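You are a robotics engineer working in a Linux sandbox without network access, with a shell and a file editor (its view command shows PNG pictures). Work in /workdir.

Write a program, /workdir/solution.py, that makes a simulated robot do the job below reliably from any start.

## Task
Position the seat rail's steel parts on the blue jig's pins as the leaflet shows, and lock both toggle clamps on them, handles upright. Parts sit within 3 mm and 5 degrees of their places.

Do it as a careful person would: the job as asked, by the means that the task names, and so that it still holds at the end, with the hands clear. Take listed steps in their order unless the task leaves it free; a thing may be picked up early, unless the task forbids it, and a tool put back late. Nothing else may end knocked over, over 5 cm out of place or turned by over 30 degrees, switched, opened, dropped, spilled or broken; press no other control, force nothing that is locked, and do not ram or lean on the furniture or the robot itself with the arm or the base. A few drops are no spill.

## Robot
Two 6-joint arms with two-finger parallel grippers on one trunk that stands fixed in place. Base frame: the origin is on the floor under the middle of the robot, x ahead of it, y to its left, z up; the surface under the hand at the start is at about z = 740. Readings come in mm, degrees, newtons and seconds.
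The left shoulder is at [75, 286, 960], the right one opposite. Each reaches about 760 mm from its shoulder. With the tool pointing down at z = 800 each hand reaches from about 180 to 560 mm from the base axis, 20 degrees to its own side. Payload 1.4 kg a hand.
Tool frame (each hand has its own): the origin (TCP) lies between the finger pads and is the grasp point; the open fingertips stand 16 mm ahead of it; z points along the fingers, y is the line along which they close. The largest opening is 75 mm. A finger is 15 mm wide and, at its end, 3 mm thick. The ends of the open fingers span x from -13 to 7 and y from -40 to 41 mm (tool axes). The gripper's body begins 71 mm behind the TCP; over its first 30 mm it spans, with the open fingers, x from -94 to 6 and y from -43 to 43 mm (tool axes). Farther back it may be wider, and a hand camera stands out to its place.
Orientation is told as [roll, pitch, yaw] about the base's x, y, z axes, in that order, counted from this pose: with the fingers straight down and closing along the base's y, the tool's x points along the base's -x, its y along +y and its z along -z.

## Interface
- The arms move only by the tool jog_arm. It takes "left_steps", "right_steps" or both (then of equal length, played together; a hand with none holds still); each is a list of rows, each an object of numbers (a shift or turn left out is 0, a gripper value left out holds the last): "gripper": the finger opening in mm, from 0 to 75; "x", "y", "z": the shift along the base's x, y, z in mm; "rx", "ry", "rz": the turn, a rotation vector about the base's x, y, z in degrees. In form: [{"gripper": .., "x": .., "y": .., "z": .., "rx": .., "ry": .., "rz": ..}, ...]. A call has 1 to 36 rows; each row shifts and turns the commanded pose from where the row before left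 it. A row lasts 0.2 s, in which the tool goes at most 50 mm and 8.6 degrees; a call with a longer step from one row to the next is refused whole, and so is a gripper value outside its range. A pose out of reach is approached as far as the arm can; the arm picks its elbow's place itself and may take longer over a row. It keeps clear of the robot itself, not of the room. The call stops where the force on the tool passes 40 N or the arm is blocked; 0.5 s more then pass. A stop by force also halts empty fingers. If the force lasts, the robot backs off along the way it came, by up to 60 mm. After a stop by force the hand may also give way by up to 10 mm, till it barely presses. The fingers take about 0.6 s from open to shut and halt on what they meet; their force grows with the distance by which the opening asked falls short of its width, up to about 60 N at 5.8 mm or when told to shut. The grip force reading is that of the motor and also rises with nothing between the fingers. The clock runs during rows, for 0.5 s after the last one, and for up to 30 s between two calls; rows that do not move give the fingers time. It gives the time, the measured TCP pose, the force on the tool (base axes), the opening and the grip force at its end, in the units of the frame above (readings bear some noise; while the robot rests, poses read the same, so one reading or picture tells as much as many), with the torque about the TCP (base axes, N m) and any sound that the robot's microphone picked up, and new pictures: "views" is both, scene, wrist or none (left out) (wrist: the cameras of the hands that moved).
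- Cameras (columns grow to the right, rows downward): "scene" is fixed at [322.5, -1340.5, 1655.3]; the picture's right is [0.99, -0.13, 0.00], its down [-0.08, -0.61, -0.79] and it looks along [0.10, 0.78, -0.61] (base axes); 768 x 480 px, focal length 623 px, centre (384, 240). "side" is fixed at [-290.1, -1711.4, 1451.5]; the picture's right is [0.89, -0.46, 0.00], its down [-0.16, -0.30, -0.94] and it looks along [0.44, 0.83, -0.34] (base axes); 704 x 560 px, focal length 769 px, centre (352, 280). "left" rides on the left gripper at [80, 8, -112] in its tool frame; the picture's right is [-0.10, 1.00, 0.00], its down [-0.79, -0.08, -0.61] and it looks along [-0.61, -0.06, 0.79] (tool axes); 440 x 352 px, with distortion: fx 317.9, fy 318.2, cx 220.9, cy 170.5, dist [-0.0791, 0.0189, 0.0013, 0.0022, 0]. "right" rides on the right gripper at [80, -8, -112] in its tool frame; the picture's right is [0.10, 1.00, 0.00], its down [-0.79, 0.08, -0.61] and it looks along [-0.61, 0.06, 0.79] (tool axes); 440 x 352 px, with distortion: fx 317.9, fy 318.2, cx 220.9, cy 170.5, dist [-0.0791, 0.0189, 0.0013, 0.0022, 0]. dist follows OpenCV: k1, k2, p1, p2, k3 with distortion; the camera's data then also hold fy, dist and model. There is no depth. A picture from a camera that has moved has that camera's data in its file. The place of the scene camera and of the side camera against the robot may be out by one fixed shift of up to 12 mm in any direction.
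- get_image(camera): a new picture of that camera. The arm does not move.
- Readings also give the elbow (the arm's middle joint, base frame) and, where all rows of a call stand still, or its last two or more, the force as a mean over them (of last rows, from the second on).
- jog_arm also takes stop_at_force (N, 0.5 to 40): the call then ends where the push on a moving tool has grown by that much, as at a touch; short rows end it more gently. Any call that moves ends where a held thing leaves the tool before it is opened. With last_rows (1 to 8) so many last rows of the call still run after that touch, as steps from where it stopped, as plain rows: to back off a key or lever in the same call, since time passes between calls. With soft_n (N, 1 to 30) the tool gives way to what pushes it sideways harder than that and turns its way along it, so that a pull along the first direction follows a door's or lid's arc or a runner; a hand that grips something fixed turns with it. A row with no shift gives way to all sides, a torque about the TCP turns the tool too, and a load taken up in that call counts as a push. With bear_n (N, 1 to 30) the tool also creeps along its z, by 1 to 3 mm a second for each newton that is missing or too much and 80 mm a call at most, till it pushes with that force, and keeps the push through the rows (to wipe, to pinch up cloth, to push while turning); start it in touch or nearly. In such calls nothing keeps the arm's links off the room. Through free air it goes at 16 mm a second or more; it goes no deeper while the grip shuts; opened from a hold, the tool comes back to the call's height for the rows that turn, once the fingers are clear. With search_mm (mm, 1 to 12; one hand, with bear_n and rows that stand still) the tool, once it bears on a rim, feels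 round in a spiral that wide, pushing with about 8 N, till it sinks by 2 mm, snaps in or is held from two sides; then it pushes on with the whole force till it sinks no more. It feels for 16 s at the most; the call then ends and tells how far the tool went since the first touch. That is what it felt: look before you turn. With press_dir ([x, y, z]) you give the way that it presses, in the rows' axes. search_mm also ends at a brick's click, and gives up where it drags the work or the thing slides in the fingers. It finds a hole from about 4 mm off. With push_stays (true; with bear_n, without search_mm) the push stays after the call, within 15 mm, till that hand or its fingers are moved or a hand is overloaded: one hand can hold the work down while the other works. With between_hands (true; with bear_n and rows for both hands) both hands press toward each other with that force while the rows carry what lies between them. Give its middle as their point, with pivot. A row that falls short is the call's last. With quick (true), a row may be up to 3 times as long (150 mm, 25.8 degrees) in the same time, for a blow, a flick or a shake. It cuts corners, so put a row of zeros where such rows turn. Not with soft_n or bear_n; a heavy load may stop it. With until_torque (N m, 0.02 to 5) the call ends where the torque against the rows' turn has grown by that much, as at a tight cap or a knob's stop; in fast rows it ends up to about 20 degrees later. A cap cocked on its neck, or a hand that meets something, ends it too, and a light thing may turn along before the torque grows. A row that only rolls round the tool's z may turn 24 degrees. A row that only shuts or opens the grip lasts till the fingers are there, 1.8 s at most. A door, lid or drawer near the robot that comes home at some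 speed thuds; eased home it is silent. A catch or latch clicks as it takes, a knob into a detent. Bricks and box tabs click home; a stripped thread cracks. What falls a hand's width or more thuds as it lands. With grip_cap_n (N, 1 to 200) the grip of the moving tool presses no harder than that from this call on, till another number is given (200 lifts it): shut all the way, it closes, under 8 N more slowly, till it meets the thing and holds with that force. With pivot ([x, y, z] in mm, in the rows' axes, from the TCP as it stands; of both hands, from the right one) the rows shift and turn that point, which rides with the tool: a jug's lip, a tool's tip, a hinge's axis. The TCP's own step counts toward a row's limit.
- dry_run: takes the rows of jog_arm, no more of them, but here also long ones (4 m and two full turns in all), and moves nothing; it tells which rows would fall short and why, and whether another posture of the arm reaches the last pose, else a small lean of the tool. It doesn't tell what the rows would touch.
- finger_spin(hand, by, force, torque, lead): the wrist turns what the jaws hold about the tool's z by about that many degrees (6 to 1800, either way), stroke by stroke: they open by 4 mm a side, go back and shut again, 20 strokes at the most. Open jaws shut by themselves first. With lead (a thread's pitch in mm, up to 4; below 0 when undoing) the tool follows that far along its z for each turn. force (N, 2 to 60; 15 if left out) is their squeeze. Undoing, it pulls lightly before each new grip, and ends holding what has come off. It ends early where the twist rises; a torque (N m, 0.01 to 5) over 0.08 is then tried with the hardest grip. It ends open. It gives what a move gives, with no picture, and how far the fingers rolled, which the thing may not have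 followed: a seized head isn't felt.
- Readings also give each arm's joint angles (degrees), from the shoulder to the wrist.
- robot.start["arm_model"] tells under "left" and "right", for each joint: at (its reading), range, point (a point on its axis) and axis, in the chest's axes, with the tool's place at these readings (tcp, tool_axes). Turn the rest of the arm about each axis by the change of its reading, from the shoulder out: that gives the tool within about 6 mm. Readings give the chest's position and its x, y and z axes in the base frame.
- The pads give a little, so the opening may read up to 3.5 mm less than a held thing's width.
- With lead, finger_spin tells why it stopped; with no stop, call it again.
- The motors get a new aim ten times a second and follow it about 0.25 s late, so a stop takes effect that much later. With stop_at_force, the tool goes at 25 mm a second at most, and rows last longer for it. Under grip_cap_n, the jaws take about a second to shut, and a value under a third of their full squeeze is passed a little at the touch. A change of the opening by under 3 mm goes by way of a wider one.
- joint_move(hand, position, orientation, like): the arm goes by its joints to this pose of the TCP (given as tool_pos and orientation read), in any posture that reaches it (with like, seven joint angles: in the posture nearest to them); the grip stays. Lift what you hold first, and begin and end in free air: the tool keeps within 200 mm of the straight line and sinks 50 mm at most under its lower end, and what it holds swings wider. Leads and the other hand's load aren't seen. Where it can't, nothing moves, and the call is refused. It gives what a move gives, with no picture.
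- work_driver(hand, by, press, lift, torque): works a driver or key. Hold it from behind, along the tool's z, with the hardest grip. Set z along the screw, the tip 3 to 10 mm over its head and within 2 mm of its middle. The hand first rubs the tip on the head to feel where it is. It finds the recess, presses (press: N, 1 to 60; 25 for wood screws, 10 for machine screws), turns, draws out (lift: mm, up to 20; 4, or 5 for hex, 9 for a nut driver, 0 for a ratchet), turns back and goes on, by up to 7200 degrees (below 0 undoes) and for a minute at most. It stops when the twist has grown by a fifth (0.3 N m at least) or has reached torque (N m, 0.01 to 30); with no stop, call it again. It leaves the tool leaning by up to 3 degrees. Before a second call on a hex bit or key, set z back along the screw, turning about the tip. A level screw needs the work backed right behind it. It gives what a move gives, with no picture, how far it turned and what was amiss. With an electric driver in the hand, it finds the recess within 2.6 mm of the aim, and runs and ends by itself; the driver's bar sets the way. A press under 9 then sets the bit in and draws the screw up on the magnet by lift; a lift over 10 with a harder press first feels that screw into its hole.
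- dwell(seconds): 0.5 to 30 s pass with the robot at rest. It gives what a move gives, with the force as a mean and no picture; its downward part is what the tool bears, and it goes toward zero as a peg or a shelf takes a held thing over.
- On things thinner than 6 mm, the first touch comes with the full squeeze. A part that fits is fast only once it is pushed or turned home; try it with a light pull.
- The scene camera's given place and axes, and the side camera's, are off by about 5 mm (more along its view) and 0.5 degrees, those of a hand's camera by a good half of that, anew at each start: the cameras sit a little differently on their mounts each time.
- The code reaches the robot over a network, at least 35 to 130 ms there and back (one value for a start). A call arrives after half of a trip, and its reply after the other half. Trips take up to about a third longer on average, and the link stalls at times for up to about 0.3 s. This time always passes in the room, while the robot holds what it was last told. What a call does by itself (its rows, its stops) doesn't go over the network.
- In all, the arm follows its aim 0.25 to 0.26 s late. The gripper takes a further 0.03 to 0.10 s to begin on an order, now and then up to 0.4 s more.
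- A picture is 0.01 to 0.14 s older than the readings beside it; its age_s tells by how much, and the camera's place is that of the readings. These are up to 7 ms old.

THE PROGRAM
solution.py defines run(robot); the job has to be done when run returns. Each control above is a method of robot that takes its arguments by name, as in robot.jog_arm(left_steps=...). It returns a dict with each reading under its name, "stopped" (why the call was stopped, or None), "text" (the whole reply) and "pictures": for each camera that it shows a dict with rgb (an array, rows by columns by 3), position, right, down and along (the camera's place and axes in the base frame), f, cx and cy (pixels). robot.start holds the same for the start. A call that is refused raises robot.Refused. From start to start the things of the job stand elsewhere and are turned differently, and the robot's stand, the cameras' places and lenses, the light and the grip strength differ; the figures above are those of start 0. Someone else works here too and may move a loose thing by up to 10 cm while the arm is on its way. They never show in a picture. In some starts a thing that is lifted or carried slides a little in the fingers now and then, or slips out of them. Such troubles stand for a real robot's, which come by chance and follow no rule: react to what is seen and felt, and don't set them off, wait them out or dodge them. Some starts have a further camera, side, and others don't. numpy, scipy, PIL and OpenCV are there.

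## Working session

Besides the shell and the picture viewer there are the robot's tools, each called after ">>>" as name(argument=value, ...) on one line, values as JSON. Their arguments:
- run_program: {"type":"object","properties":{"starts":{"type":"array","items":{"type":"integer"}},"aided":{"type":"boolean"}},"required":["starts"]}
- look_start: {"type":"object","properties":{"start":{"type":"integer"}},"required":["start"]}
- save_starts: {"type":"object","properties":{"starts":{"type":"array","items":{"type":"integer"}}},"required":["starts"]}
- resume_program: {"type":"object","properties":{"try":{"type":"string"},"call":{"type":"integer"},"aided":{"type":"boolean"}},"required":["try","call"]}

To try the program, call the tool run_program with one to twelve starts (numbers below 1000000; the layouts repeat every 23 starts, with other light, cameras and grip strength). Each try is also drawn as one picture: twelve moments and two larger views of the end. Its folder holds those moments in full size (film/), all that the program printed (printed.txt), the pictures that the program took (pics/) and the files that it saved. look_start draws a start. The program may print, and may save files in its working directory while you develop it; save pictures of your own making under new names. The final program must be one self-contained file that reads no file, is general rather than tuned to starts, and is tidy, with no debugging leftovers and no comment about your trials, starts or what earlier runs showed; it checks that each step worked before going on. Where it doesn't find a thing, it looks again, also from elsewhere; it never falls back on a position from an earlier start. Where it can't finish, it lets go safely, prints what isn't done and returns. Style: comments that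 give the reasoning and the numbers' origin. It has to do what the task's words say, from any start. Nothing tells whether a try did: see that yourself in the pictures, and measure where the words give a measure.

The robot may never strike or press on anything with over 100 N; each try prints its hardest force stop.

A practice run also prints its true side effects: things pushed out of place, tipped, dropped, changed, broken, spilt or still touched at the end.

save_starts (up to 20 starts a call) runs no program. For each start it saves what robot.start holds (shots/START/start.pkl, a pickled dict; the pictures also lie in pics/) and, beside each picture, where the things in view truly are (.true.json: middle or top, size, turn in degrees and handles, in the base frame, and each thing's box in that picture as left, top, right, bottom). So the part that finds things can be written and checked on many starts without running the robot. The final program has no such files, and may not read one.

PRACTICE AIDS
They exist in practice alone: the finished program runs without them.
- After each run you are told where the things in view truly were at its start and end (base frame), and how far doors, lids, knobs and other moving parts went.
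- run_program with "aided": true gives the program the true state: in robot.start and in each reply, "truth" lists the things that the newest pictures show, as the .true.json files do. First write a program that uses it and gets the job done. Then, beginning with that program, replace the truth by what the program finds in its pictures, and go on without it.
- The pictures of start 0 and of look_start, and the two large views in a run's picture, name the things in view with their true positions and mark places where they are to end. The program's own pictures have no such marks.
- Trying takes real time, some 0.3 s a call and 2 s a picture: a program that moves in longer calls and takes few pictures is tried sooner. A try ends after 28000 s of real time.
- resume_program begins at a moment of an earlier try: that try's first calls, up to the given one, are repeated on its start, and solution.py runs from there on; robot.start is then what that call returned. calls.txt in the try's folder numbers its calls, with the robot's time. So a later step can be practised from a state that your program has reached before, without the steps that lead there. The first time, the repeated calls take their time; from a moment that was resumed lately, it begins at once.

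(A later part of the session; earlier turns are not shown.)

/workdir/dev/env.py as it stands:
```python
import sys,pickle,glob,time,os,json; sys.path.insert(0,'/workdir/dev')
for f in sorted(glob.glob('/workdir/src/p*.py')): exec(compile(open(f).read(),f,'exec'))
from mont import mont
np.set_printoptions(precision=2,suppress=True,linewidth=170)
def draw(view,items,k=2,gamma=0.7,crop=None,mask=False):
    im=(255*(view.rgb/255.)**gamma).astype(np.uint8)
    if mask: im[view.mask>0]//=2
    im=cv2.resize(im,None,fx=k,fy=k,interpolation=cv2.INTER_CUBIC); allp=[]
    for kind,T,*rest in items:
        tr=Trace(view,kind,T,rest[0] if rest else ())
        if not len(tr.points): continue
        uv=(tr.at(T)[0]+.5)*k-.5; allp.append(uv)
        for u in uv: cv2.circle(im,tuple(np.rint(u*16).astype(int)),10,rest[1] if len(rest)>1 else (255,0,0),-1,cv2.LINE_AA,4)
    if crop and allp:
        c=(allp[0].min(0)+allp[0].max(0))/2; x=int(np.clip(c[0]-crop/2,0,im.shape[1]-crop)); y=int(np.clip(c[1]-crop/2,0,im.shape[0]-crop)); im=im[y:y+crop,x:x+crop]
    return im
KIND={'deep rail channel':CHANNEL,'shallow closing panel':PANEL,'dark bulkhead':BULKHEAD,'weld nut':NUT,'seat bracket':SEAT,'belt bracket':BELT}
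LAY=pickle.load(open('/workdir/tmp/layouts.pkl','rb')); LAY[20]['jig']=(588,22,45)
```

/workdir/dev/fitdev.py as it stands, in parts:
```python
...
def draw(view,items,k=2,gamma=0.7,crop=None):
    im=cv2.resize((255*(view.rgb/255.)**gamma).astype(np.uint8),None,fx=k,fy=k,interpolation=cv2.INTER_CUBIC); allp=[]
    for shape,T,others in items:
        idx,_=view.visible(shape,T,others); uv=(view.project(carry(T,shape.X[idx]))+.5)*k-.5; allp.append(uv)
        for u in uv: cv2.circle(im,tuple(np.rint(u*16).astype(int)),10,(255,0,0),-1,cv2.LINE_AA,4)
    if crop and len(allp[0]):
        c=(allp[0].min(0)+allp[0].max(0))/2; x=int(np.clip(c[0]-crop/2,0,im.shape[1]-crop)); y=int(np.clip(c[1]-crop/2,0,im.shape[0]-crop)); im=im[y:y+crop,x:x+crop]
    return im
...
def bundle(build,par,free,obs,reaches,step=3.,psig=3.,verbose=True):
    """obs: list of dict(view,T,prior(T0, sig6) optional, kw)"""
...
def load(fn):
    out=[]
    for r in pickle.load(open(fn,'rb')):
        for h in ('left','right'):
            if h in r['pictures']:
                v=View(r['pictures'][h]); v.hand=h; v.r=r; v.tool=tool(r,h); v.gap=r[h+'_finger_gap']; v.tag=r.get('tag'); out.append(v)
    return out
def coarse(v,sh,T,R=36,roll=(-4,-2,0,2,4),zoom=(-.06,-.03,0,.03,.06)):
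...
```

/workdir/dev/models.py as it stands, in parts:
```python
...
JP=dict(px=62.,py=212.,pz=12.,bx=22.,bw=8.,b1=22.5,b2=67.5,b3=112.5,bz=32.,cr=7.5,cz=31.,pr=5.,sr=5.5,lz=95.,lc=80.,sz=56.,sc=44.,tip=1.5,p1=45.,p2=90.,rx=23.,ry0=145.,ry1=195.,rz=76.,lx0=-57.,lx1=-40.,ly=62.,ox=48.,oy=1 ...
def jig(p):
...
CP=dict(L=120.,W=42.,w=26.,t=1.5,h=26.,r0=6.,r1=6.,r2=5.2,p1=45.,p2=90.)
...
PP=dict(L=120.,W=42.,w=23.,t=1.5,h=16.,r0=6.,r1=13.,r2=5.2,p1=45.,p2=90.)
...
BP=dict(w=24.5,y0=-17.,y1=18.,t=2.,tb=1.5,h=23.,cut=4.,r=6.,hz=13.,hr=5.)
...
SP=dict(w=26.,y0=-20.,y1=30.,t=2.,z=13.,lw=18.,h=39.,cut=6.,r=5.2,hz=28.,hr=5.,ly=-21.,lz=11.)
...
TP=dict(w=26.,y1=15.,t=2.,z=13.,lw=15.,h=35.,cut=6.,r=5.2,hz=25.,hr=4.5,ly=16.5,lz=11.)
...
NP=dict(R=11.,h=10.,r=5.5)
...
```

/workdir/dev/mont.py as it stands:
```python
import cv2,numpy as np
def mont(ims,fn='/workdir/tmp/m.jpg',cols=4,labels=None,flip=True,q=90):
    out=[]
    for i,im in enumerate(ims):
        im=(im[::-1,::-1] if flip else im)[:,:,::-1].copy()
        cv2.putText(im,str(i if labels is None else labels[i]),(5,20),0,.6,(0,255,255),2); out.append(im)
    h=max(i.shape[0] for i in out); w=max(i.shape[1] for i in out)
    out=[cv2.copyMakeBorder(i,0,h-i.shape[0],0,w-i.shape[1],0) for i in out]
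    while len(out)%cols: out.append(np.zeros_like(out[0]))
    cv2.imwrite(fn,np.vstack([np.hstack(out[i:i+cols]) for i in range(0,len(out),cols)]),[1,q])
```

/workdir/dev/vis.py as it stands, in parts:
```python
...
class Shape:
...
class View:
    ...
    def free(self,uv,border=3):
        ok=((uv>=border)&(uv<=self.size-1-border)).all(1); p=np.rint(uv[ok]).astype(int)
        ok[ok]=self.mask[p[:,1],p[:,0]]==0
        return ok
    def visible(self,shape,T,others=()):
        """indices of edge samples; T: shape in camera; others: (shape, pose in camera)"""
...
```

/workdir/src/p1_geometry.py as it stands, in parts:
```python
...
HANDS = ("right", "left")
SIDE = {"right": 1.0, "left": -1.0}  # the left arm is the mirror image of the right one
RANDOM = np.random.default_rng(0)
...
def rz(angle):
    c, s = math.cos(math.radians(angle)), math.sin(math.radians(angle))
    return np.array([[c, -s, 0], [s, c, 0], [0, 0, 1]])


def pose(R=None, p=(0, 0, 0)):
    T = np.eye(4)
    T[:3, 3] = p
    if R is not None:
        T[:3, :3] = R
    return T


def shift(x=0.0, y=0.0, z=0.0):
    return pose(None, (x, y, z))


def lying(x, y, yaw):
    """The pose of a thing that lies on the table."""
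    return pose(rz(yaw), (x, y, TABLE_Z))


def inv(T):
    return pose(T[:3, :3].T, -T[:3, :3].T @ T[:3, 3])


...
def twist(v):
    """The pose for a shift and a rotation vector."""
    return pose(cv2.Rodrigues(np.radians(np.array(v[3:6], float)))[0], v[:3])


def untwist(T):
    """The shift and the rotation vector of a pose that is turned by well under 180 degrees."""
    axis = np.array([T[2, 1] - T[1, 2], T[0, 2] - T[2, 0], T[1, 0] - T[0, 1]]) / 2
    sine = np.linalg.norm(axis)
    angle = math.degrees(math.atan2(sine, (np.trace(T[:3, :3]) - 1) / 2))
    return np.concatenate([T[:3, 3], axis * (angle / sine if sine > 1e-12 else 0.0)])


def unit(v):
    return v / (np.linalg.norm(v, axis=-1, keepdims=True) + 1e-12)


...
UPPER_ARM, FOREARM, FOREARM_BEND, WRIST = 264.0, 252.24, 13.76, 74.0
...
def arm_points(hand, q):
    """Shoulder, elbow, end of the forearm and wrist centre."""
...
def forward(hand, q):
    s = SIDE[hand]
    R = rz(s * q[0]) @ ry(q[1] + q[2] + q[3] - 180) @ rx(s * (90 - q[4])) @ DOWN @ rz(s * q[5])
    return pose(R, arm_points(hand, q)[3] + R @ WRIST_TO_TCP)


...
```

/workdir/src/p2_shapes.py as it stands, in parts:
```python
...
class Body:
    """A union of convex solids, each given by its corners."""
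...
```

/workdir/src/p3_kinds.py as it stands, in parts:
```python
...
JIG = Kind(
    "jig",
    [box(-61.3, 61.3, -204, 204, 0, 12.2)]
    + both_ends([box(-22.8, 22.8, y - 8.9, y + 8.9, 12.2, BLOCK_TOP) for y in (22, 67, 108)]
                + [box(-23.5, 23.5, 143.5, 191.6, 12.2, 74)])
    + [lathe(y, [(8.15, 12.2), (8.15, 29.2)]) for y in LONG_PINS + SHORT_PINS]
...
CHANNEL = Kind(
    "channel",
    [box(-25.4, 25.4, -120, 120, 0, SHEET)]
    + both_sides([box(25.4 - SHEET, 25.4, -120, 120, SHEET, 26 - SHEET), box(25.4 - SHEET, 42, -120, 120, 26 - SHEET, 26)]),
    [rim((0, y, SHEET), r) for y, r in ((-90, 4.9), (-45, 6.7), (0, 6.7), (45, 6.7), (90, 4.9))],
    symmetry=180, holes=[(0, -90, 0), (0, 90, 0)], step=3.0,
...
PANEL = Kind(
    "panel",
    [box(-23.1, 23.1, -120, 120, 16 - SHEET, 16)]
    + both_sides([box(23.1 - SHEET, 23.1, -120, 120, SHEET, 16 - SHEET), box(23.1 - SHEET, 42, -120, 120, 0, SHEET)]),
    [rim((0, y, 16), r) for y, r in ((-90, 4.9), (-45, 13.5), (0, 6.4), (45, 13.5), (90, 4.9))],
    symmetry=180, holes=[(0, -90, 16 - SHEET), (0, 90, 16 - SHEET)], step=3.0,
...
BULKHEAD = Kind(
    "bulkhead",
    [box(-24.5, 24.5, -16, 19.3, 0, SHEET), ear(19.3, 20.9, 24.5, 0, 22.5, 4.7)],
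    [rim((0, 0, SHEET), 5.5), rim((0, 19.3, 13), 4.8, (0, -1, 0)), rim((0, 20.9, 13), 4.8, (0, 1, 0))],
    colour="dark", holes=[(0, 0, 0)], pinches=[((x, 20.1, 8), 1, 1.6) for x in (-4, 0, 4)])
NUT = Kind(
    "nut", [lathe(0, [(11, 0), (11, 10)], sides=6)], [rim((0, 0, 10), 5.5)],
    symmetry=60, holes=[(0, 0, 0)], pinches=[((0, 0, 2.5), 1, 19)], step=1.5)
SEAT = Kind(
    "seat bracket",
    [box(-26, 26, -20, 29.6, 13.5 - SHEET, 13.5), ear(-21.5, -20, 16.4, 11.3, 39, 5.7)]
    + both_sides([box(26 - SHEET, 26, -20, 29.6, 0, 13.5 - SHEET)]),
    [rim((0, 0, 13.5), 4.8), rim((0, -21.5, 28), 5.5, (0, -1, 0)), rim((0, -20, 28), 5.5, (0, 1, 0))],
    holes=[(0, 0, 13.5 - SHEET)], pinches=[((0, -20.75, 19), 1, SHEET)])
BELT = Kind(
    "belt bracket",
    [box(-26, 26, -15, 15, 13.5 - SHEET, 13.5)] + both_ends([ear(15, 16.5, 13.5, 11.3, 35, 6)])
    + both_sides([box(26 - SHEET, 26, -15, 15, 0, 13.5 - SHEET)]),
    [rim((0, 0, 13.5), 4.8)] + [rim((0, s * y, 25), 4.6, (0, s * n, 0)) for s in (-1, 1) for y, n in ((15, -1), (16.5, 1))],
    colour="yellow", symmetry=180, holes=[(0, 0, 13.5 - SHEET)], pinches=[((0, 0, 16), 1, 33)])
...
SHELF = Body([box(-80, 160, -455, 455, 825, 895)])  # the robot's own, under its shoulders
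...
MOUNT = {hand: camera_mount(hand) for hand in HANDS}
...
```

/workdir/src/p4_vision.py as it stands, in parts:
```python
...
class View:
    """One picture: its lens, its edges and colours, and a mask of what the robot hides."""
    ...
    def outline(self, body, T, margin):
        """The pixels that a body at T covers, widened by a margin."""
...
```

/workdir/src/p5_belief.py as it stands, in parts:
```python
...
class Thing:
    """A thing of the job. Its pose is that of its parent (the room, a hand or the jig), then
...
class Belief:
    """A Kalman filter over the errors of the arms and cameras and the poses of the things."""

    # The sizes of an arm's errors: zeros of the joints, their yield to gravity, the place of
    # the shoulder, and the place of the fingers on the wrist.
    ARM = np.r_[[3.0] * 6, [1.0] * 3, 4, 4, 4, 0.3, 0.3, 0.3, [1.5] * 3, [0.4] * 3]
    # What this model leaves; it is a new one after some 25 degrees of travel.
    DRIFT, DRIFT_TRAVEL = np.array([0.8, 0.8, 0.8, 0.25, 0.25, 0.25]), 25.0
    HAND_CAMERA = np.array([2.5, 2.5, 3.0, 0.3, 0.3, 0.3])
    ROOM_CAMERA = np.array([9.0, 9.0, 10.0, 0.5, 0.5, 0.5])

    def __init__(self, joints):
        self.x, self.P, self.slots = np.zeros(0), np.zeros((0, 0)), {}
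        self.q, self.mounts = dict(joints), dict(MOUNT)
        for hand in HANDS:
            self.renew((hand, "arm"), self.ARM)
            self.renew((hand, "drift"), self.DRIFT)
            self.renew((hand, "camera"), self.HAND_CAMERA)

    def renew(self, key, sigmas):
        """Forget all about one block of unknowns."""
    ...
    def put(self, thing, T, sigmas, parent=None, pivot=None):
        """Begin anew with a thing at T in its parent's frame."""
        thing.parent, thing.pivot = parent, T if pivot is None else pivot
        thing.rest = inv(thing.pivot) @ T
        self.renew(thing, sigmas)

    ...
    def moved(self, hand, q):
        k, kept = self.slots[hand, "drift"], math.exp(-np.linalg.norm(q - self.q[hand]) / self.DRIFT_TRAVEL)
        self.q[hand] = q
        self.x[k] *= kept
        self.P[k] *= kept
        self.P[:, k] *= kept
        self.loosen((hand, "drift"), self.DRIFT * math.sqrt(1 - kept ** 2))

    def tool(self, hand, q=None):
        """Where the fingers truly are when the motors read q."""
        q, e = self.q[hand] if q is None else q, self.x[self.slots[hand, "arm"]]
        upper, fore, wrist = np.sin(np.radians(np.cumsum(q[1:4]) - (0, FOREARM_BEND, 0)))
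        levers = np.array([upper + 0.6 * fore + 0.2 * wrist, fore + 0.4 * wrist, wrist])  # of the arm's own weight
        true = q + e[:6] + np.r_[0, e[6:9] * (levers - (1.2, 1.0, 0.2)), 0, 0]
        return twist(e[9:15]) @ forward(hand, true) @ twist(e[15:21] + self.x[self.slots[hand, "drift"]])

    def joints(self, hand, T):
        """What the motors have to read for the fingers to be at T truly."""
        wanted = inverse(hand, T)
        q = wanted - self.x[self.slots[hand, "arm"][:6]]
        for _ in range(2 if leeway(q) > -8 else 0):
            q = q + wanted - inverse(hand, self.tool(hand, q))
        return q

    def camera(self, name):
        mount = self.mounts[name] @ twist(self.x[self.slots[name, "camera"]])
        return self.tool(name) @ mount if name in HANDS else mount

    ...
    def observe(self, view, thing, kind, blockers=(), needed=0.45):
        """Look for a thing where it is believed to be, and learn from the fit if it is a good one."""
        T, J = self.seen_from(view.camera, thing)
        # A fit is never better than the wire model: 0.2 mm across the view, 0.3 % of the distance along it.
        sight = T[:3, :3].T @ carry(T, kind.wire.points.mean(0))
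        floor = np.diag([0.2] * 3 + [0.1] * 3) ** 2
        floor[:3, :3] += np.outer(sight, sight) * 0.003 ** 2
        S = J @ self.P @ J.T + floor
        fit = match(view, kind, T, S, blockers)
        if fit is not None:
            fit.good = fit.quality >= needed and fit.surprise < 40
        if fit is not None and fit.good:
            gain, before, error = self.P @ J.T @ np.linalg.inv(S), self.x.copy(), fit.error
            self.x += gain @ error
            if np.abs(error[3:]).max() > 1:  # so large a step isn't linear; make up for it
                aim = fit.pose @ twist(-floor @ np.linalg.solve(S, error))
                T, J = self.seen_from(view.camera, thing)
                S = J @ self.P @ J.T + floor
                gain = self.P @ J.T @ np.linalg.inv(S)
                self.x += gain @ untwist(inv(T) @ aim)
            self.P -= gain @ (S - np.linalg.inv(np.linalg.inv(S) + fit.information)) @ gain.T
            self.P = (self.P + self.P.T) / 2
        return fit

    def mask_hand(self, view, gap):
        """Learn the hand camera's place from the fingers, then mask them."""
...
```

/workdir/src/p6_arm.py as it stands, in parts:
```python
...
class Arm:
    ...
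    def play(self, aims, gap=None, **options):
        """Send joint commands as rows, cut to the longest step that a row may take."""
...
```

View /workdir/tmp/m.jpg

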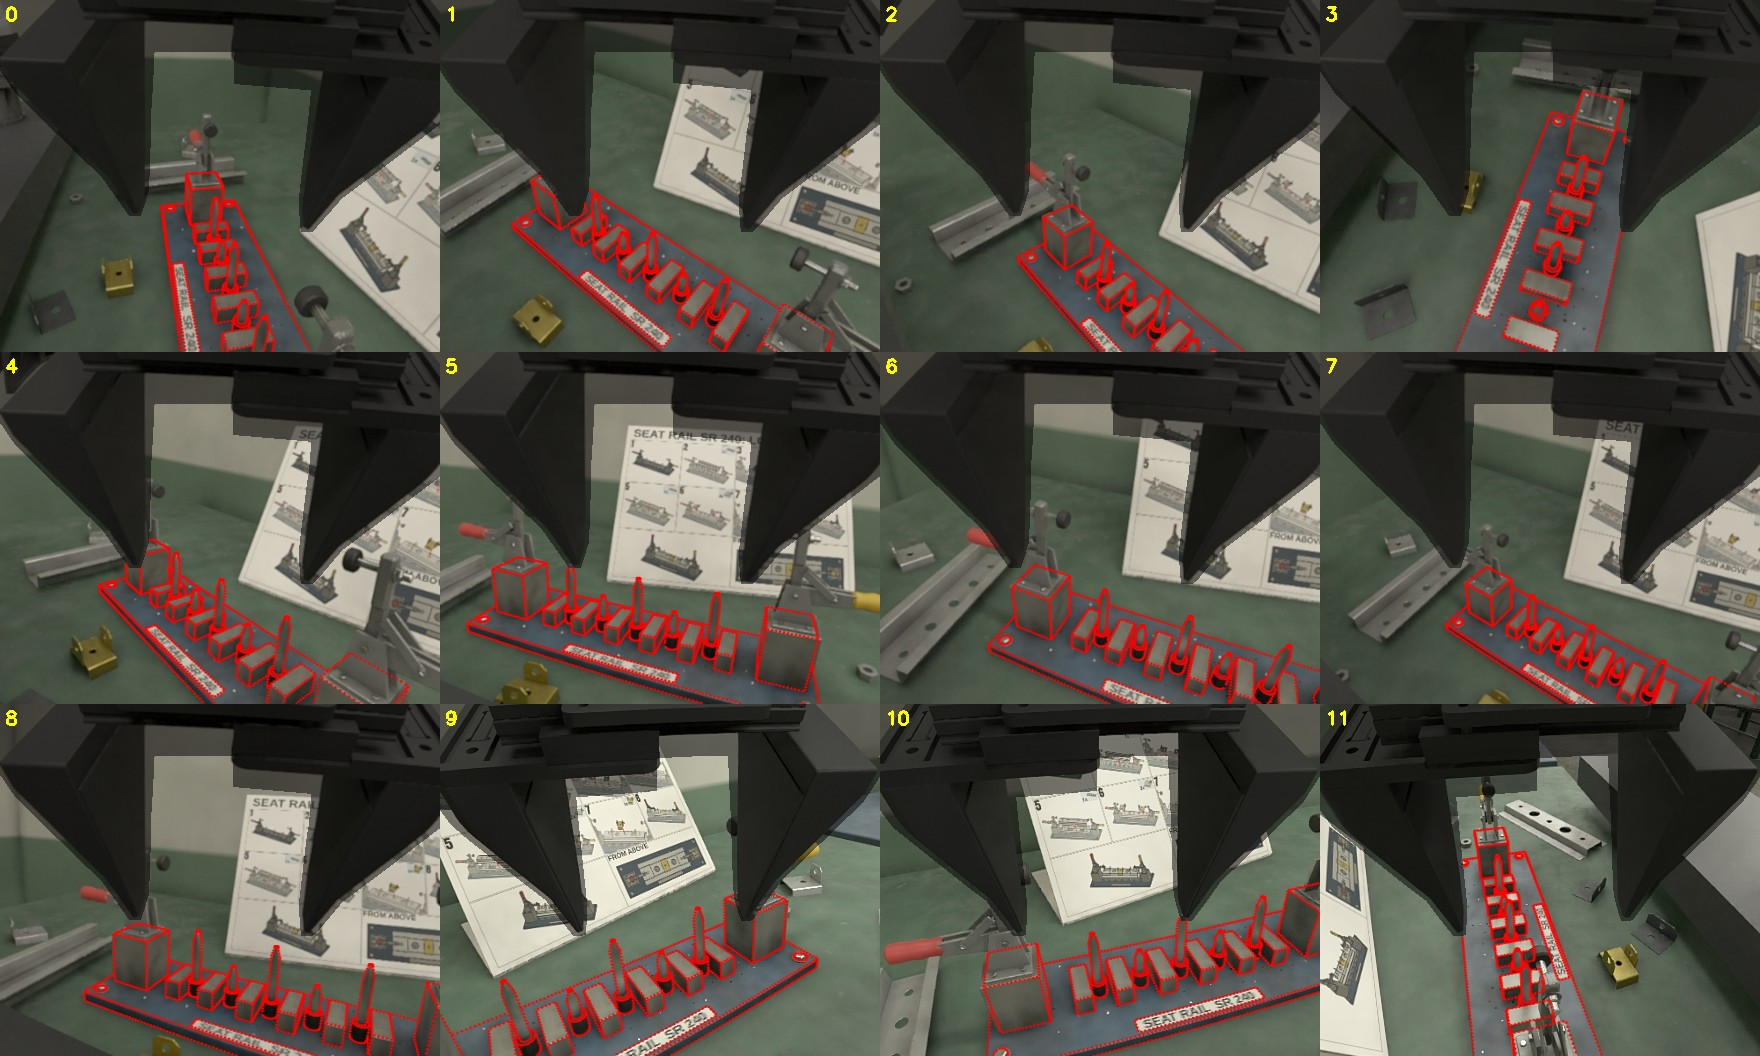

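```bash
cd /workdir && cat > tmp/b.py <<'E'
exec(open('/workdir/dev/env.py').read())
C=pickle.load(open('tmp/cal.pkl','rb'))
O=[dict(o,s=s,M=C[s]['mount'][o['hand']]) for s in C for o in C[s]['obs'] if np.sqrt(np.diag(np.linalg.inv(o['H']+1e-6*np.eye(6))))[3:].max()<.25]
arms=sorted({(o['s'],o['hand']) for o in O}); print(len(O))
def model(o,p):
    q=o['q']; h=o['hand']; s=SIDE[h]; g=lambda k,n:p.get(k,np.zeros(n))
    up,fo,wr=np.sin(np.radians(np.cumsum(q[1:4])-(0,13.76,0)))
    lev=np.array([up+.6*fo+.2*wr,fo+.4*wr,wr])
    t=q+g('off',6)+np.r_[0,g('sag',3)*(lev-(1.2,1,.2)),0,0]+g('back',6)*o['way']+g('scale',6)*(q-[20,10,90,60,90,0])/50
    t[4]+=g('sag5',1)[0]*np.sin(np.radians(q[4]-90))
    mir=np.array([1,s,1,s,1,s]); S=shift(60,-300*s,960)
    T=forward(h,t); P=arm_points(h,t); L=g('len',4)
    d=unit(np.diff(np.vstack([S[:3,3],P]),axis=0)); T[:3,3]+=L@d
    T=S@twist(g('base',6)*mir)@inv(S)@T@twist(g('tool',6)*mir)
    return inv(T@o['M']@twist(g('cam',6)*mir))@lying(*LAY[o['s']]['jig'])
N=dict(off=6,sag=3,back=6,scale=6,sag5=1,len=4,base=6,tool=6,cam=6)
SG=dict(off=[3]*6,sag=[2]*3,back=[.3]*6,scale=[.5]*6,sag5=[1],len=[3]*4,base=[5,5,5,.5,.5,.5],tool=[3,3,3,.5,.5,.5],cam=[2,2,2,.3,.3,.3])
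def solve(shared,own,show=False,ownsg={}):
    idx={}; n=0; sg=[]
    for k in shared: idx[k]=np.arange(n,n+N[k]); n+=N[k]; sg+=SG[k]
    for a in arms:
        for k in own: idx[a,k]=np.arange(n,n+N[k]); n+=N[k]; sg+=ownsg.get(k,SG[k])
    x=np.zeros(n); sg=np.array(sg,float)
    for it in range(2):
        A=np.diag(1/sg**2); b=-x/sg**2; R=[]; chi=0
        for o in O:
            a=(o['s'],o['hand']); p={k:np.zeros(N[k]) for k in N}
            for k in shared: p[k]+=x[idx[k]]
            for k in own: p[k]+=x[idx[a,k]]
            T=model(o,p); e=untwist(inv(T)@o['T']); J=np.zeros((6,n))
            for k in set(shared)|set(own):
                for i in range(N[k]):
                    p[k][i]+=.01; d=untwist(inv(T)@model(o,p))/.01; p[k][i]-=.01
                    if k in shared: J[:,idx[k][i]]=d
                    if k in own: J[:,idx[a,k][i]]=d
            W=np.linalg.inv(np.linalg.inv(o['H'])+np.diag([.7,.7,.7,.15,.15,.15])**2); A+=J.T@W@J; b+=J.T@W@e; R.append((e,J,W))
        d=np.linalg.solve(A,b); x+=d
    E=np.array([e-J@d for e,J,W in R]); chi=sum(e@W@e for e,(_,_,W) in zip(E,R))
    print('shared',shared,'own',own,'rms',E.std(0),'chi %.0f prior %.0f evid %.0f'%(chi,((x/sg)**2).sum(),chi+((x/sg)**2).sum()+np.linalg.slogdet(A)[1]+2*np.log(sg).sum()))
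    if show:
        for k in shared: print('  ',k,x[idx[k]])
        for k in own: X=np.array([x[idx[a,k]] for a in arms]); print('   own',k,np.sqrt((X**2).mean(0)))
solve([],['off'])
solve(['sag','tool','base','cam'],['off'],1)
solve(['sag','tool','base','cam','len','sag5'],['off'],1)
solve(['sag','tool','base','cam','back'],['off'],1)
solve(['sag','tool','base','cam','back','len','scale'],['off','base','cam'],1,dict(base=[2,2,2,.2,.2,.2],cam=[1,1,1,.2,.2,.2]))
solve(['sag','tool','base','cam','back'],['off','sag','scale','cam'],1,dict(sag=[.3]*3,scale=[.2]*6,cam=[1,1,1,.2,.2,.2]))
E
OMP_NUM_THREADS=1 python3 tmp/b.py
```

```text
164
shared [] own ['off'] rms [2.45 2.66 2.17 0.39 0.27 0.26] chi 7264 prior 21 evid 7910
shared ['sag', 'tool', 'base', 'cam'] own ['off'] rms [1.65 2.06 1.51 0.16 0.22 0.22] chi 3206 prior 30 evid 3967
   sag [ 0.42 -0.19  0.45]
   tool [-1.35  0.33 -5.    0.13 -0.08  0.29]
   base [ 2.13  0.13 -7.61 -0.15 -1.18  0.01]
   cam [ 0.45 -1.74 -1.44 -0.01 -0.17  0.08]
   own off [0.7  1.15 1.25 1.64 1.56 2.03]
shared ['sag', 'tool', 'base', 'cam', 'len', 'sag5'] own ['off'] rms [1.63 2.05 1.5  0.17 0.21 0.21] chi 3134 prior 32 evid 3919
   sag [ 0.42 -0.36  0.48]
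   tool [-0.55  0.37 -1.94  0.15 -0.2   0.29]
   base [ 1.35 -0.22 -8.27 -0.07 -1.28  0.01]
   cam [ 0.59 -1.66 -0.6  -0.   -0.18  0.08]
   len [ 2.25 -0.32 -0.44 -4.58]
   sag5 [-0.55]
   own off [0.69 1.14 1.24 1.64 1.55 2.01]
shared ['sag', 'tool', 'base', 'cam', 'back'] own ['off'] rms [1.62 1.96 1.51 0.17 0.22 0.2 ] chi 2995 prior 30 evid 3800
   sag [ 0.41 -0.16  0.35]
   tool [-1.19  0.41 -5.17  0.16 -0.05  0.29]
   base [ 2.13 -0.06 -7.73 -0.15 -1.15  0.02]
   cam [ 0.59 -1.81 -1.46 -0.01 -0.19  0.08]
   back [-0.08  0.    0.02  0.    0.02 -0.02]
   own off [0.69 1.15 1.21 1.63 1.56 2.01]
shared ['sag', 'tool', 'base', 'cam', 'back', 'len', 'scale'] own ['off', 'base', 'cam'] rms [0.52 0.63 0.53 0.09 0.14 0.11] chi 433 prior 187 evid 1628
   sag [ 0.46 -0.03  0.51]
   tool [-0.01  0.52 -2.18  0.17 -0.21  0.27]
   base [ 0.63 -0.09 -4.3  -0.11 -1.14 -0.02]
   cam [ 0.55 -0.41 -0.75 -0.03 -0.15  0.04]
   back [-0.09 -0.01  0.    0.   -0.    0.  ]
   len [ 0.08  0.13  0.15 -0.01]
   scale [ 0.11 -0.07 -0.09 -0.1  -0.38 -0.  ]
   own off [0.43 0.32 0.61 1.77 1.59 1.89]
   own base [6.24 2.31 1.37 0.14 0.17 0.  ]
   own cam [0.42 0.48 0.6  0.07 0.04 0.07]
shared ['sag', 'tool', 'base', 'cam', 'back'] own ['off', 'sag', 'scale', 'cam'] rms [0.92 0.94 0.74 0.13 0.17 0.19] chi 999 prior 199 evid 2233
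   sag [0.53 0.11 0.37]
   tool [-0.33  0.93 -3.53  0.17 -0.13  0.27]
   base [ 2.33 -0.14 -5.81 -0.13 -1.14 -0.  ]
   cam [ 0.45 -0.75 -1.11 -0.08 -0.12  0.03]
   back [-0.08 -0.01  0.    0.    0.    0.01]
   own off [0.6  1.07 1.37 1.79 1.54 1.99]
   own sag [0.25 0.27 0.19]
   own scale [0.37 0.2  0.08 0.1  0.19 0.17]
   own cam [1.41 0.67 1.51 0.07 0.06 0.19]
```

```bash
cd /workdir && python3 - <<'E'
s=open('tmp/b.py').read(); s=s[:s.index("solve([],['off'])")]
s+="""solve(['sag','tool','base','back','sag5','off'],['off','base','tool','sag'],1,dict(base=[7,3,2,.2,.2,.01],tool=[1,1,1,.15,.15,.15],sag=[.2]*3,off=[1,1,1,2,2,2]))
solve(['sag','tool','base','back','sag5'],['off','base','tool','sag'],1,dict(base=[7,3,2,.2,.2,.01],tool=[1,1,1,.15,.15,.15],sag=[.2]*3,off=[1,1,1,2,2,2]))
"""
open('tmp/b.py','w').write(s)
E
OMP_NUM_THREADS=1 python3 tmp/b.py
```

```text
164
shared ['sag', 'tool', 'base', 'back', 'sag5', 'off'] own ['off', 'base', 'tool', 'sag'] rms [0.48 0.62 0.49 0.09 0.14 0.12] chi 402 prior 95 evid 1422
   sag [0.39 0.16 0.61]
   tool [ 0.48  0.19 -2.25  0.14 -0.25  0.03]
   base [-0.19 -0.39 -3.26 -0.11 -1.15 -0.  ]
   back [-0.08 -0.01 -0.    0.   -0.    0.  ]
   sag5 [-0.56]
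   off [-0.06  0.44  0.27  0.28 -0.07  1.07]
   own off [0.47 0.21 0.24 1.73 1.59 1.72]
   own base [7.35 2.29 1.03 0.12 0.15 0.  ]
   own tool [0.35 0.24 0.44 0.11 0.08 0.01]
   own sag [0.13 0.08 0.09]
shared ['sag', 'tool', 'base', 'back', 'sag5'] own ['off', 'base', 'tool', 'sag'] rms [0.48 0.62 0.5  0.09 0.14 0.12] chi 402 prior 101 evid 1405
   sag [0.4  0.16 0.6 ]
   tool [ 0.47  0.53 -2.32  0.14 -0.25  0.48]
   base [-0.17 -0.33 -3.38 -0.12 -1.14 -0.05]
   back [-0.08 -0.01 -0.    0.   -0.   -0.  ]
   sag5 [-0.55]
   own off [0.47 0.47 0.36 1.75 1.59 1.84]
   own base [7.34 2.3  1.02 0.12 0.15 0.  ]
   own tool [0.35 0.24 0.44 0.11 0.08 0.01]
   own sag [0.13 0.08 0.09]
```

```bash
cd /workdir && python3 - <<'E'
s=open('src/p5_belief.py').read()
a=s.index("    # The sizes of an arm's errors"); b=s.index("    HAND_CAMERA")
s=s[:a]+'''    # An arm's errors: the zeros of its joints, their yield to gravity, and a twist each at the
    # shoulder and the tool. Usual values (for the right arm) and spreads are from calibrating
    # both arms on the jig; the spreads have room to spare.
    ARM_USUAL = np.r_[[0.0] * 6, 0.4, 0.15, 0.6, -0.55, 0, -0.3, -3.4, -0.12, -1.14, 0, 0.5, 0.5, -2.3, 0.14, -0.25, 0.3]
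    ARM_SPREAD = np.r_[1, 1, 1, 3, 3, 3, [0.3] * 4, 10, 4, 3, 0.25, 0.25, 0.05, [1.0] * 3, [0.2] * 3]
    BACKLASH = 0.08  # of joint 1, which no weight holds to one side
    # What this model leaves; it is a new error after some 25 degrees of travel.
    DRIFT, DRIFT_TRAVEL = np.array([0.6, 0.6, 0.6, 0.15, 0.15, 0.15]), 25.0
'''+s[b:]
s=s.replace("""        self.q, self.mounts = dict(joints), dict(MOUNT)
""","""        self.q, self.mounts, self.play = dict(joints), dict(MOUNT), dict.fromkeys(HANDS, 0.0)
""").replace("self.renew((hand, \"arm\"), self.ARM)","self.renew((hand, \"arm\"), self.ARM_SPREAD)")
s=s.replace("""        self.q[hand] = q
""","""        self.play[hand] = np.clip(self.play[hand] + q[0] - self.q[hand][0], -self.BACKLASH, self.BACKLASH)
        self.q[hand] = q
""")
a=s.index("        q, e = self.q[hand] if q is None"); b=s.index("    def joints(")
s=s[:a]+'''        q, e = self.q[hand] if q is None else q, self.ARM_USUAL + self.x[self.slots[hand, "arm"]]
        upper, fore, wrist, tilt = np.sin(np.radians([q[1], q[1] + q[2] - FOREARM_BEND, q[1] + q[2] + q[3], q[4] - 90]))
        levers = np.array([upper + 0.6 * fore + 0.2 * wrist - 1.2, fore + 0.4 * wrist - 1, wrist - 0.2, tilt])  # of its weight
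        true = q + e[:6] + np.concatenate([[-self.play[hand]], e[6:10] * levers, [0]])
        s = SIDE[hand]
        mirror, shoulder = np.array([1, s, 1, s, 1, s]), shift(60, -300 * s, 960)
        return (shoulder @ twist(e[10:16] * mirror) @ inv(shoulder) @ forward(hand, true)
                @ twist(e[16:] * mirror + self.x[self.slots[hand, "drift"]]))

'''+s[b:]
s=s.replace("gain, before, error = self.P @ J.T @ np.linalg.inv(S), self.x.copy(), fit.error","gain, error = self.P @ J.T @ np.linalg.inv(S), fit.error")
open('src/p5_belief.py','w').write(s)
E
cat > tmp/a.py <<'E'
exec(open('/workdir/dev/env.py').read())
out={}
K2={'channel':CHANNEL,'panel':PANEL,'bulkhead':BULKHEAD,'nut':NUT,'seat':SEAT,'belt':BELT}
for s in map(int,sys.argv[1:]):
    d=pickle.load(open(f'runs/010_start{s}/log.pkl','rb')); log=[e for e in d['log'] if e['hand'] in HANDS]
    B=Belief({h:np.zeros(6) for h in HANDS}); jig=Thing(JIG); B.put(jig,lying(*LAY[s]['jig']),[.1,.1,.1,.01,.01,.01]); row=[]
    for e in sorted(log,key=lambda e:e['tag']!='jig'):
        h=e['hand']; B.moved(h,e['q']); B.play[h]=.08*e['way'][0]; v=View(h,e['pic']); B.mask_hand(v,e['gap'])
        f=B.observe(v,jig,JIG,[(SHELF,inv(B.camera(h)))]); e['cam']=B.camera(h); e['mask']=v.mask; e['tool']=B.tool(h); e['jig']=f.pose if f and f.good else None
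        if f: row.append('%d%s'%(f.surprise,'' if f.good else '!'))
    print(s,' '.join(row)); pickle.dump(log,open(f'tmp/cal{s}.pkl','wb'))
E
export OMP_NUM_THREADS=1 OPENBLAS_NUM_THREADS=1; (python3 tmp/a.py 0 5 12 & python3 tmp/a.py 13 9 22; wait)
cat >> dev/env.py <<'E'
K2={'channel':CHANNEL,'panel':PANEL,'bulkhead':BULKHEAD,'nut':NUT,'seat':SEAT,'belt':BELT}
def truths(s):
    out=[]
    for n,x,y,yaw in LAY[s%23]['parts']:
        if n in K2: k=K2[n]; out.append((k,lying(x,y,yaw-90)@shift(0,-k.body.middle[1],0)))
    return out
def calviews(s):
    for e in pickle.load(open(f'/workdir/tmp/cal{s}.pkl','rb')):
        v=View(e['hand'],e['pic']); v.mask=e['mask']; v.cam=e['cam']; v.e=e; v.s=s; yield v
E
cat > tmp/c.py <<'E'
exec(open('/workdir/dev/env.py').read())
ims=[]; st={}
for s in (0,5,12,13,9,22):
    for v in calviews(s):
        C=inv(v.cam); free=(v.mask==0)&(v.outline(SHELF,C,6)==0)
        t=v.tones[free]; t=t[t[:,1]>np.percentile(t[:,1],60)]; ref=np.median(t,0)
        grip=np.median(v.tones[cv2.erode(v.mask,np.ones((15,15),np.uint8))>0],0)
        st.setdefault('ref',[]).append(ref); st.setdefault('grip-ref',[]).append(grip-ref)
        Tj=C@lying(*LAY[s]['jig']); hid=v.outline(JIG.body,Tj,3)
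        m=(v.outline(Body(JIG.body.solids[:1]),Tj,0)>0)&(v.outline(Body(JIG.body.solids[1:]),Tj,2)==0)&free
        if m.sum()>300: st.setdefault('plate',[]).append(np.median(v.tones[m],0)-ref)
        for k,T in truths(s):
            m=(cv2.erode(v.outline(k.body,C@T,0),np.ones((3,3),np.uint8))>0)&free&(hid==0)
            if m.sum()>100: st.setdefault(k.name,[]).append(np.median(v.tones[m],0)-ref)
        if v.e['tag']=='survey' and s in (13,22) and free.mean()>.3 and len(ims)<36 and RANDOM.random()<.3:
            d=v.tones-ref; ims+=[(255*(v.rgb/255.)**.7).astype(np.uint8)]+[np.repeat(np.clip(128+d[...,i:i+1]*g,0,255).astype(np.uint8),3,2) for i,g in ((1,300),(2,300))]
for k,x in st.items(): print(k,len(x),*np.percentile(x,[2,50,98],axis=0).T)
mont([cv2.resize(i,None,fx=.7,fy=.7,interpolation=cv2.INTER_AREA) for i in ims[:18]],cols=6)
E
python3 tmp/c.py
```

```text
13 2 6 5 1 0 1 2 1 5 5 0 2 2 2 0 1 2 3 1 1 1 1 1 0 4 1 5 2 1 3 1 0 2 1 0 1 1 0 0 0 3 0
9 4 1 1 0 0 1 2 0 0 0 1 1 0 0 2 0 2 0 0 0 2 2 0 2 1 0 0 0 1 1 0 4 1 0 0 0
22 0 0 1 2 1 1 1 0 1 1 1 10 1 3 0 0 1 0 2 1 0 0 2 2 0 2 10 10 0 1 3 1 3
0 0 0 1 0 0 1 1 0 2 0 2 2 3 1 0 0 1 1 0 1 1 2 0 0 3 0 1 1 0 0 1 0 1 0 2 0 0 0 1 3 2
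5 0 2 1 1 1 0 2 1 0 2 0 2 2 0 7 1 1 2 0 1 0 1 1 0 1 1 0 1 4 2 0 1 7 7 0 1 1 1
12 2 1 4 0 0 2 0 1 1 1 3 0 2 1 0 1 2 1 0 1 1 0 1 1 0 1 2 1 1 2 0 0 2 0 1 3
ref 253 [4.03 4.5  4.83] [0.24 0.34 0.42] [-0.15 -0.02  0.08]
grip-ref 253 [-0.98 -0.58 -0.12] [-0.35 -0.28 -0.14] [0.03 0.05 0.08]
plate 224 [-0.27 -0.02  0.24] [-0.34 -0.29 -0.21] [-0.28 -0.2  -0.11]
panel 104 [0.33 0.6  0.9 ] [-0.31 -0.27 -0.21] [-0.    0.05  0.08]
bulkhead 222 [-0.91 -0.18  0.33] [-0.33 -0.27 -0.09] [-0.02 -0.    0.02]
nut 134 [-0.36  0.1   0.45] [-0.28 -0.24 -0.16] [0.04 0.06 0.08]
belt bracket 95 [-0.38 -0.02  0.67] [0.02 0.22 0.37] [0.43 0.89 1.08]
channel 125 [-0.01  0.33  0.89] [-0.34 -0.29 -0.21] [0.03 0.07 0.09]
seat bracket 183 [-0.21  0.28  0.63] [-0.32 -0.26 -0.15] [0.03 0.06 0.1 ]
```

View /workdir/tmp/m.jpg

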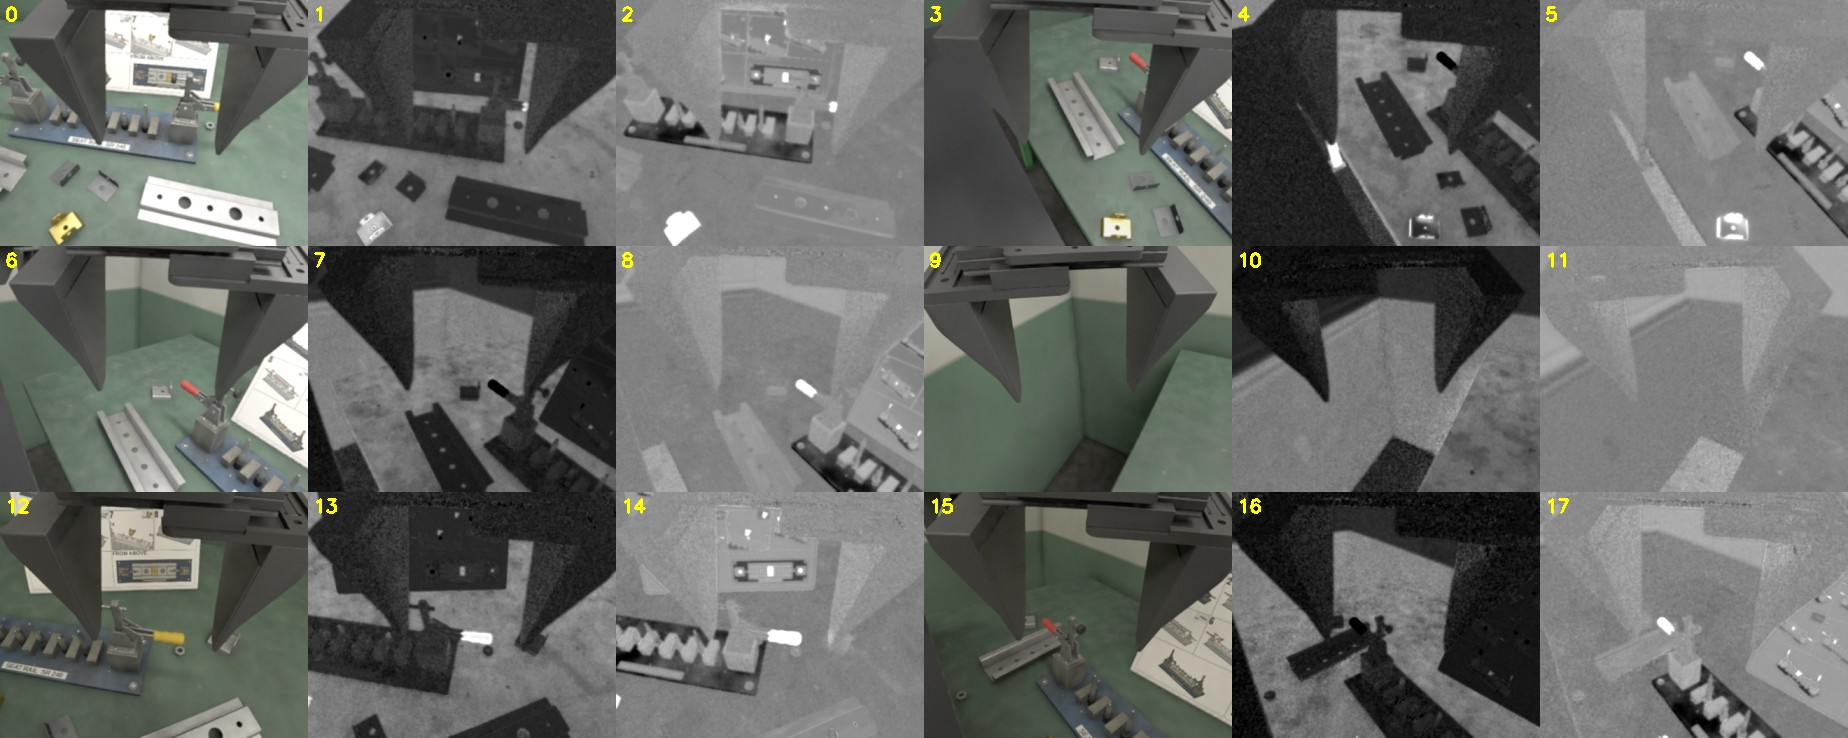

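```bash
cd /workdir && cat > tmp/p.py <<'E'
exec(open('/workdir/dev/fitdev.py').read()); exec(open('/workdir/dev/models.py').read())
LAY=pickle.load(open('/workdir/tmp/layouts.pkl','rb'))
def views():
    for s in (0,5,12,13,9,22):
        for e in pickle.load(open(f'/workdir/tmp/cal{s}.pkl','rb')): yield s,e
def mk(e):
    v=View(e['pic']); v.mask=e['mask']; sm=cv2.GaussianBlur(v.rgb.astype(np.float32),(0,0),0.6); r,g,b=cv2.split(np.log(sm+3+.2*float(np.median(sm)))); v.feat=cv2.merge([(r+g+b)/3,2*g-r-b,1.2*(r-b)]); return v
things={'channel':(channel,dict(CP,w=25.4,r0=6.7,r1=6.7,r2=4.9),0,'L W w h r0 r1 r2 p1 p2'),'panel':(panel,dict(PP,w=23.1,r0=6.4,r1=13.5,r2=4.9),0,'L W w h r0 r1 r2 p1 p2'),
'bulkhead':(bulkhead,dict(BP,y0=-16,y1=19.3,t=1.6,h=22.5,cut=4.7,r=5.5),2.4,'w y0 y1 t h cut r hz hr'),'seat':(seat,dict(SP,y1=29.6,t=1.5,z=13.5,lw=16.4,ly=-21.5,r=4.6),4,'w y0 y1 t z lw h cut r hz hr ly'),
'belt':(belt,dict(TP,w=25.5,t=1.5,z=13.5,lw=13.5,r=4.6),0,'w y1 t z lw h cut r hz hr ly'),'nut':(nut,NP,0,'R h r'),
'jig':(jig,dict(JP,px=61.3,py=204,pz=12.2,bx=22.8,bw=8.9,b1=22,b2=67,b3=108,bz=33.6,cr=8.15,cz=29.2,pr=4.7,sr=5,lz=90,lc=78,sz=57.8,sc=47.8,rx=23.5,ry0=143.5,ry1=191.6,rz=74,lx0=-58,lx1=-44,ly=65.3,ox=48,oy=191.2,orr=6.9),0,' '.join(k for k in JP if k not in('p1','p2')))}
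ims=[]; J=Shape(*jig(things['jig'][1]),step=20)
for name in sys.argv[1:]:
    b,p,oy,fr=things[name]; sh=Shape(*b(p),step=2 if name!='jig' else 4); obs=[]; far=330 if name in('channel','panel') else 260
    for s,e in views():
        Tj=inv(e['cam'])@pose(None,[*LAY[s]['jig'][:2],740])
        if name=='jig':
            if e['jig'] is not None and np.linalg.norm(Tj[:3,3])<300 and len(obs)<60: obs.append(dict(view=mk(e),T=e['jig'],prior=(e['jig'],[2,2,2,.4,.4,.4]),q=1))
            continue
        for n,X,Y,yaw in LAY[s]['parts']:
            if n!=name: continue
            T=inv(e['cam'])@pose(rz(yaw-90+(30*0 if n=='nut' else 0)),[X,Y,740])@pose(None,[0,-oy,0])
            if name=='nut': T=T@pose(rz(30))
            if np.linalg.norm(T[:3,3])>far: continue
            v=mk(e); k,_=v.visible(sh,T,[(J,Tj)])
            if len(k)<(150 if far>300 else 0.3*len(sh.X)): continue
            c=[]
            for fl in ((0,180) if name in('seat','bulkhead') else (0,)):
                T1=T@pose(None,[0,oy,0])@pose(rz(fl))@pose(None,[0,-oy,0])
                o=dict(view=v,T=coarse(v,sh,T1,R=6,roll=(0,),zoom=(0,)),others=[(J,Tj)],prior=(T1,[2,2,1.,.25,.25,.7]),fl=fl,T0=T1); v.maps={}
                bundle(b,p,[],[o],[3,2],step=2,verbose=False); c.append(o)
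            obs.append(max(c,key=lambda o:o.get('q',0)))
    n0=len(obs); obs=[o for o in obs if o.get('q',0)>.45]; st=1.5 if name!='jig' else 4
    p=bundle(b,p,fr.split(),obs,[3,3,2,2],step=st,verbose=False,psig=1.5)
    obs=[o for o in obs if o['q']>.55]
    p=bundle(b,p,fr.split(),obs,[2,2,2,1.5,1.5,1.5,1.5],step=st,psig=1.5)
    print(name,n0,len(obs),'q',np.mean([o['q'] for o in obs]).round(2),{o.get('fl') for o in obs},'offset',np.mean([(inv(o['prior'][0])@o['T'])[:3,3] for o in obs],0))
    sh=Shape(*b(p),step=2); obs.sort(key=lambda o:np.linalg.norm(o['T'][:3,3]))
    ims+=[draw(o['view'],[(sh,o['T'],())],k=4 if far<300 else 3,crop=440) for o in obs[:8:2]]
mont(ims,'/workdir/tmp/m_%s.jpg'%sys.argv[1])
E
export OMP_NUM_THREADS=1 OPENBLAS_NUM_THREADS=1; (python3 tmp/p.py seat belt nut bulkhead & python3 tmp/p.py channel panel jig; wait)
```

```text
rms 0.20 w=25.68(0.08), y0=-19.91(0.12), y1=29.13(0.11), t=1.53(0.06), z=13.30(0.09), lw=16.71(0.09), h=39.78(0.16), cut=5.86(0.18), r=4.54(0.06), hz=29.41(0.20), hr=5.27(0.11), ly=-21.54(0.11)
seat 12 8 q 0.58 {0} offset [ 0.76  0.72 -0.26]
rms 0.24 w=24.87(0.10), y1=14.80(0.05), t=1.33(0.06), z=13.04(0.14), lw=12.60(0.07), h=35.03(0.20), cut=5.61(0.17), r=3.55(0.09), hz=24.99(0.21), hr=4.54(0.13), ly=16.42(0.06)
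belt 13 6 q 0.56 {0} offset [ 1.12  0.12 -0.22]
rms 0.21 R=10.89(0.03), h=9.54(0.11), r=4.82(0.03)
nut 18 18 q 0.77 {0} offset [-0.18  0.15 -0.23]
rms 0.21 w=24.28(0.05), y0=-15.93(0.09), y1=18.86(0.09), t=1.50(0.06), h=22.35(0.11), cut=5.92(0.14), r=5.39(0.05), hz=12.84(0.14), hr=4.86(0.09)
bulkhead 11 11 q 0.7 {0} offset [-0.04 -0.28 -0.27]
rms 0.17 L=120.27(0.13), W=42.25(0.05), w=26.45(0.03), h=25.95(0.04), r0=6.71(0.04), r1=6.75(0.03), r2=4.84(0.05), p1=45.13(0.06), p2=90.28(0.12)
channel 21 19 q 0.63 {0} offset [ 0.7   0.43 -0.13]
rms 0.19 L=120.12(0.17), W=41.92(0.06), w=22.32(0.04), h=14.91(0.07), r0=4.97(0.06), r1=11.37(0.03), r2=4.09(0.07), p1=45.07(0.07), p2=90.28(0.16)
panel 22 10 q 0.7 {0} offset [ 0.3   0.36 -0.1 ]
rms 0.17 px=62.43(0.21), py=203.19(0.70), pz=9.74(0.15), bx=22.68(0.18), bw=8.65(0.08), b1=22.09(0.11), b2=67.14(0.20), b3=108.16(0.24), bz=32.09(0.28), cr=8.08(0.15), cz=27.00(0.39), pr=5.40(0.17), sr=5.55(0.26), lz=90.00(1.50), lc=78.00(1.50), sz=57.80(1.50), sc=47.79(1.50), tip=1.50(1.50), rx=23.39(0.25), ry0=144.11(0.34), ry1=191.72(0.89), rz=71.68(0.41), lx0=-57.91(0.21), lx1=-44.17(0.19), ly=65.53(0.19), ox=48.07(0.77), oy=191.68(0.93), orr=6.57(0.90)
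jig 5 4 q 0.88 {None} offset [0.52 0.03 1.4 ]
```

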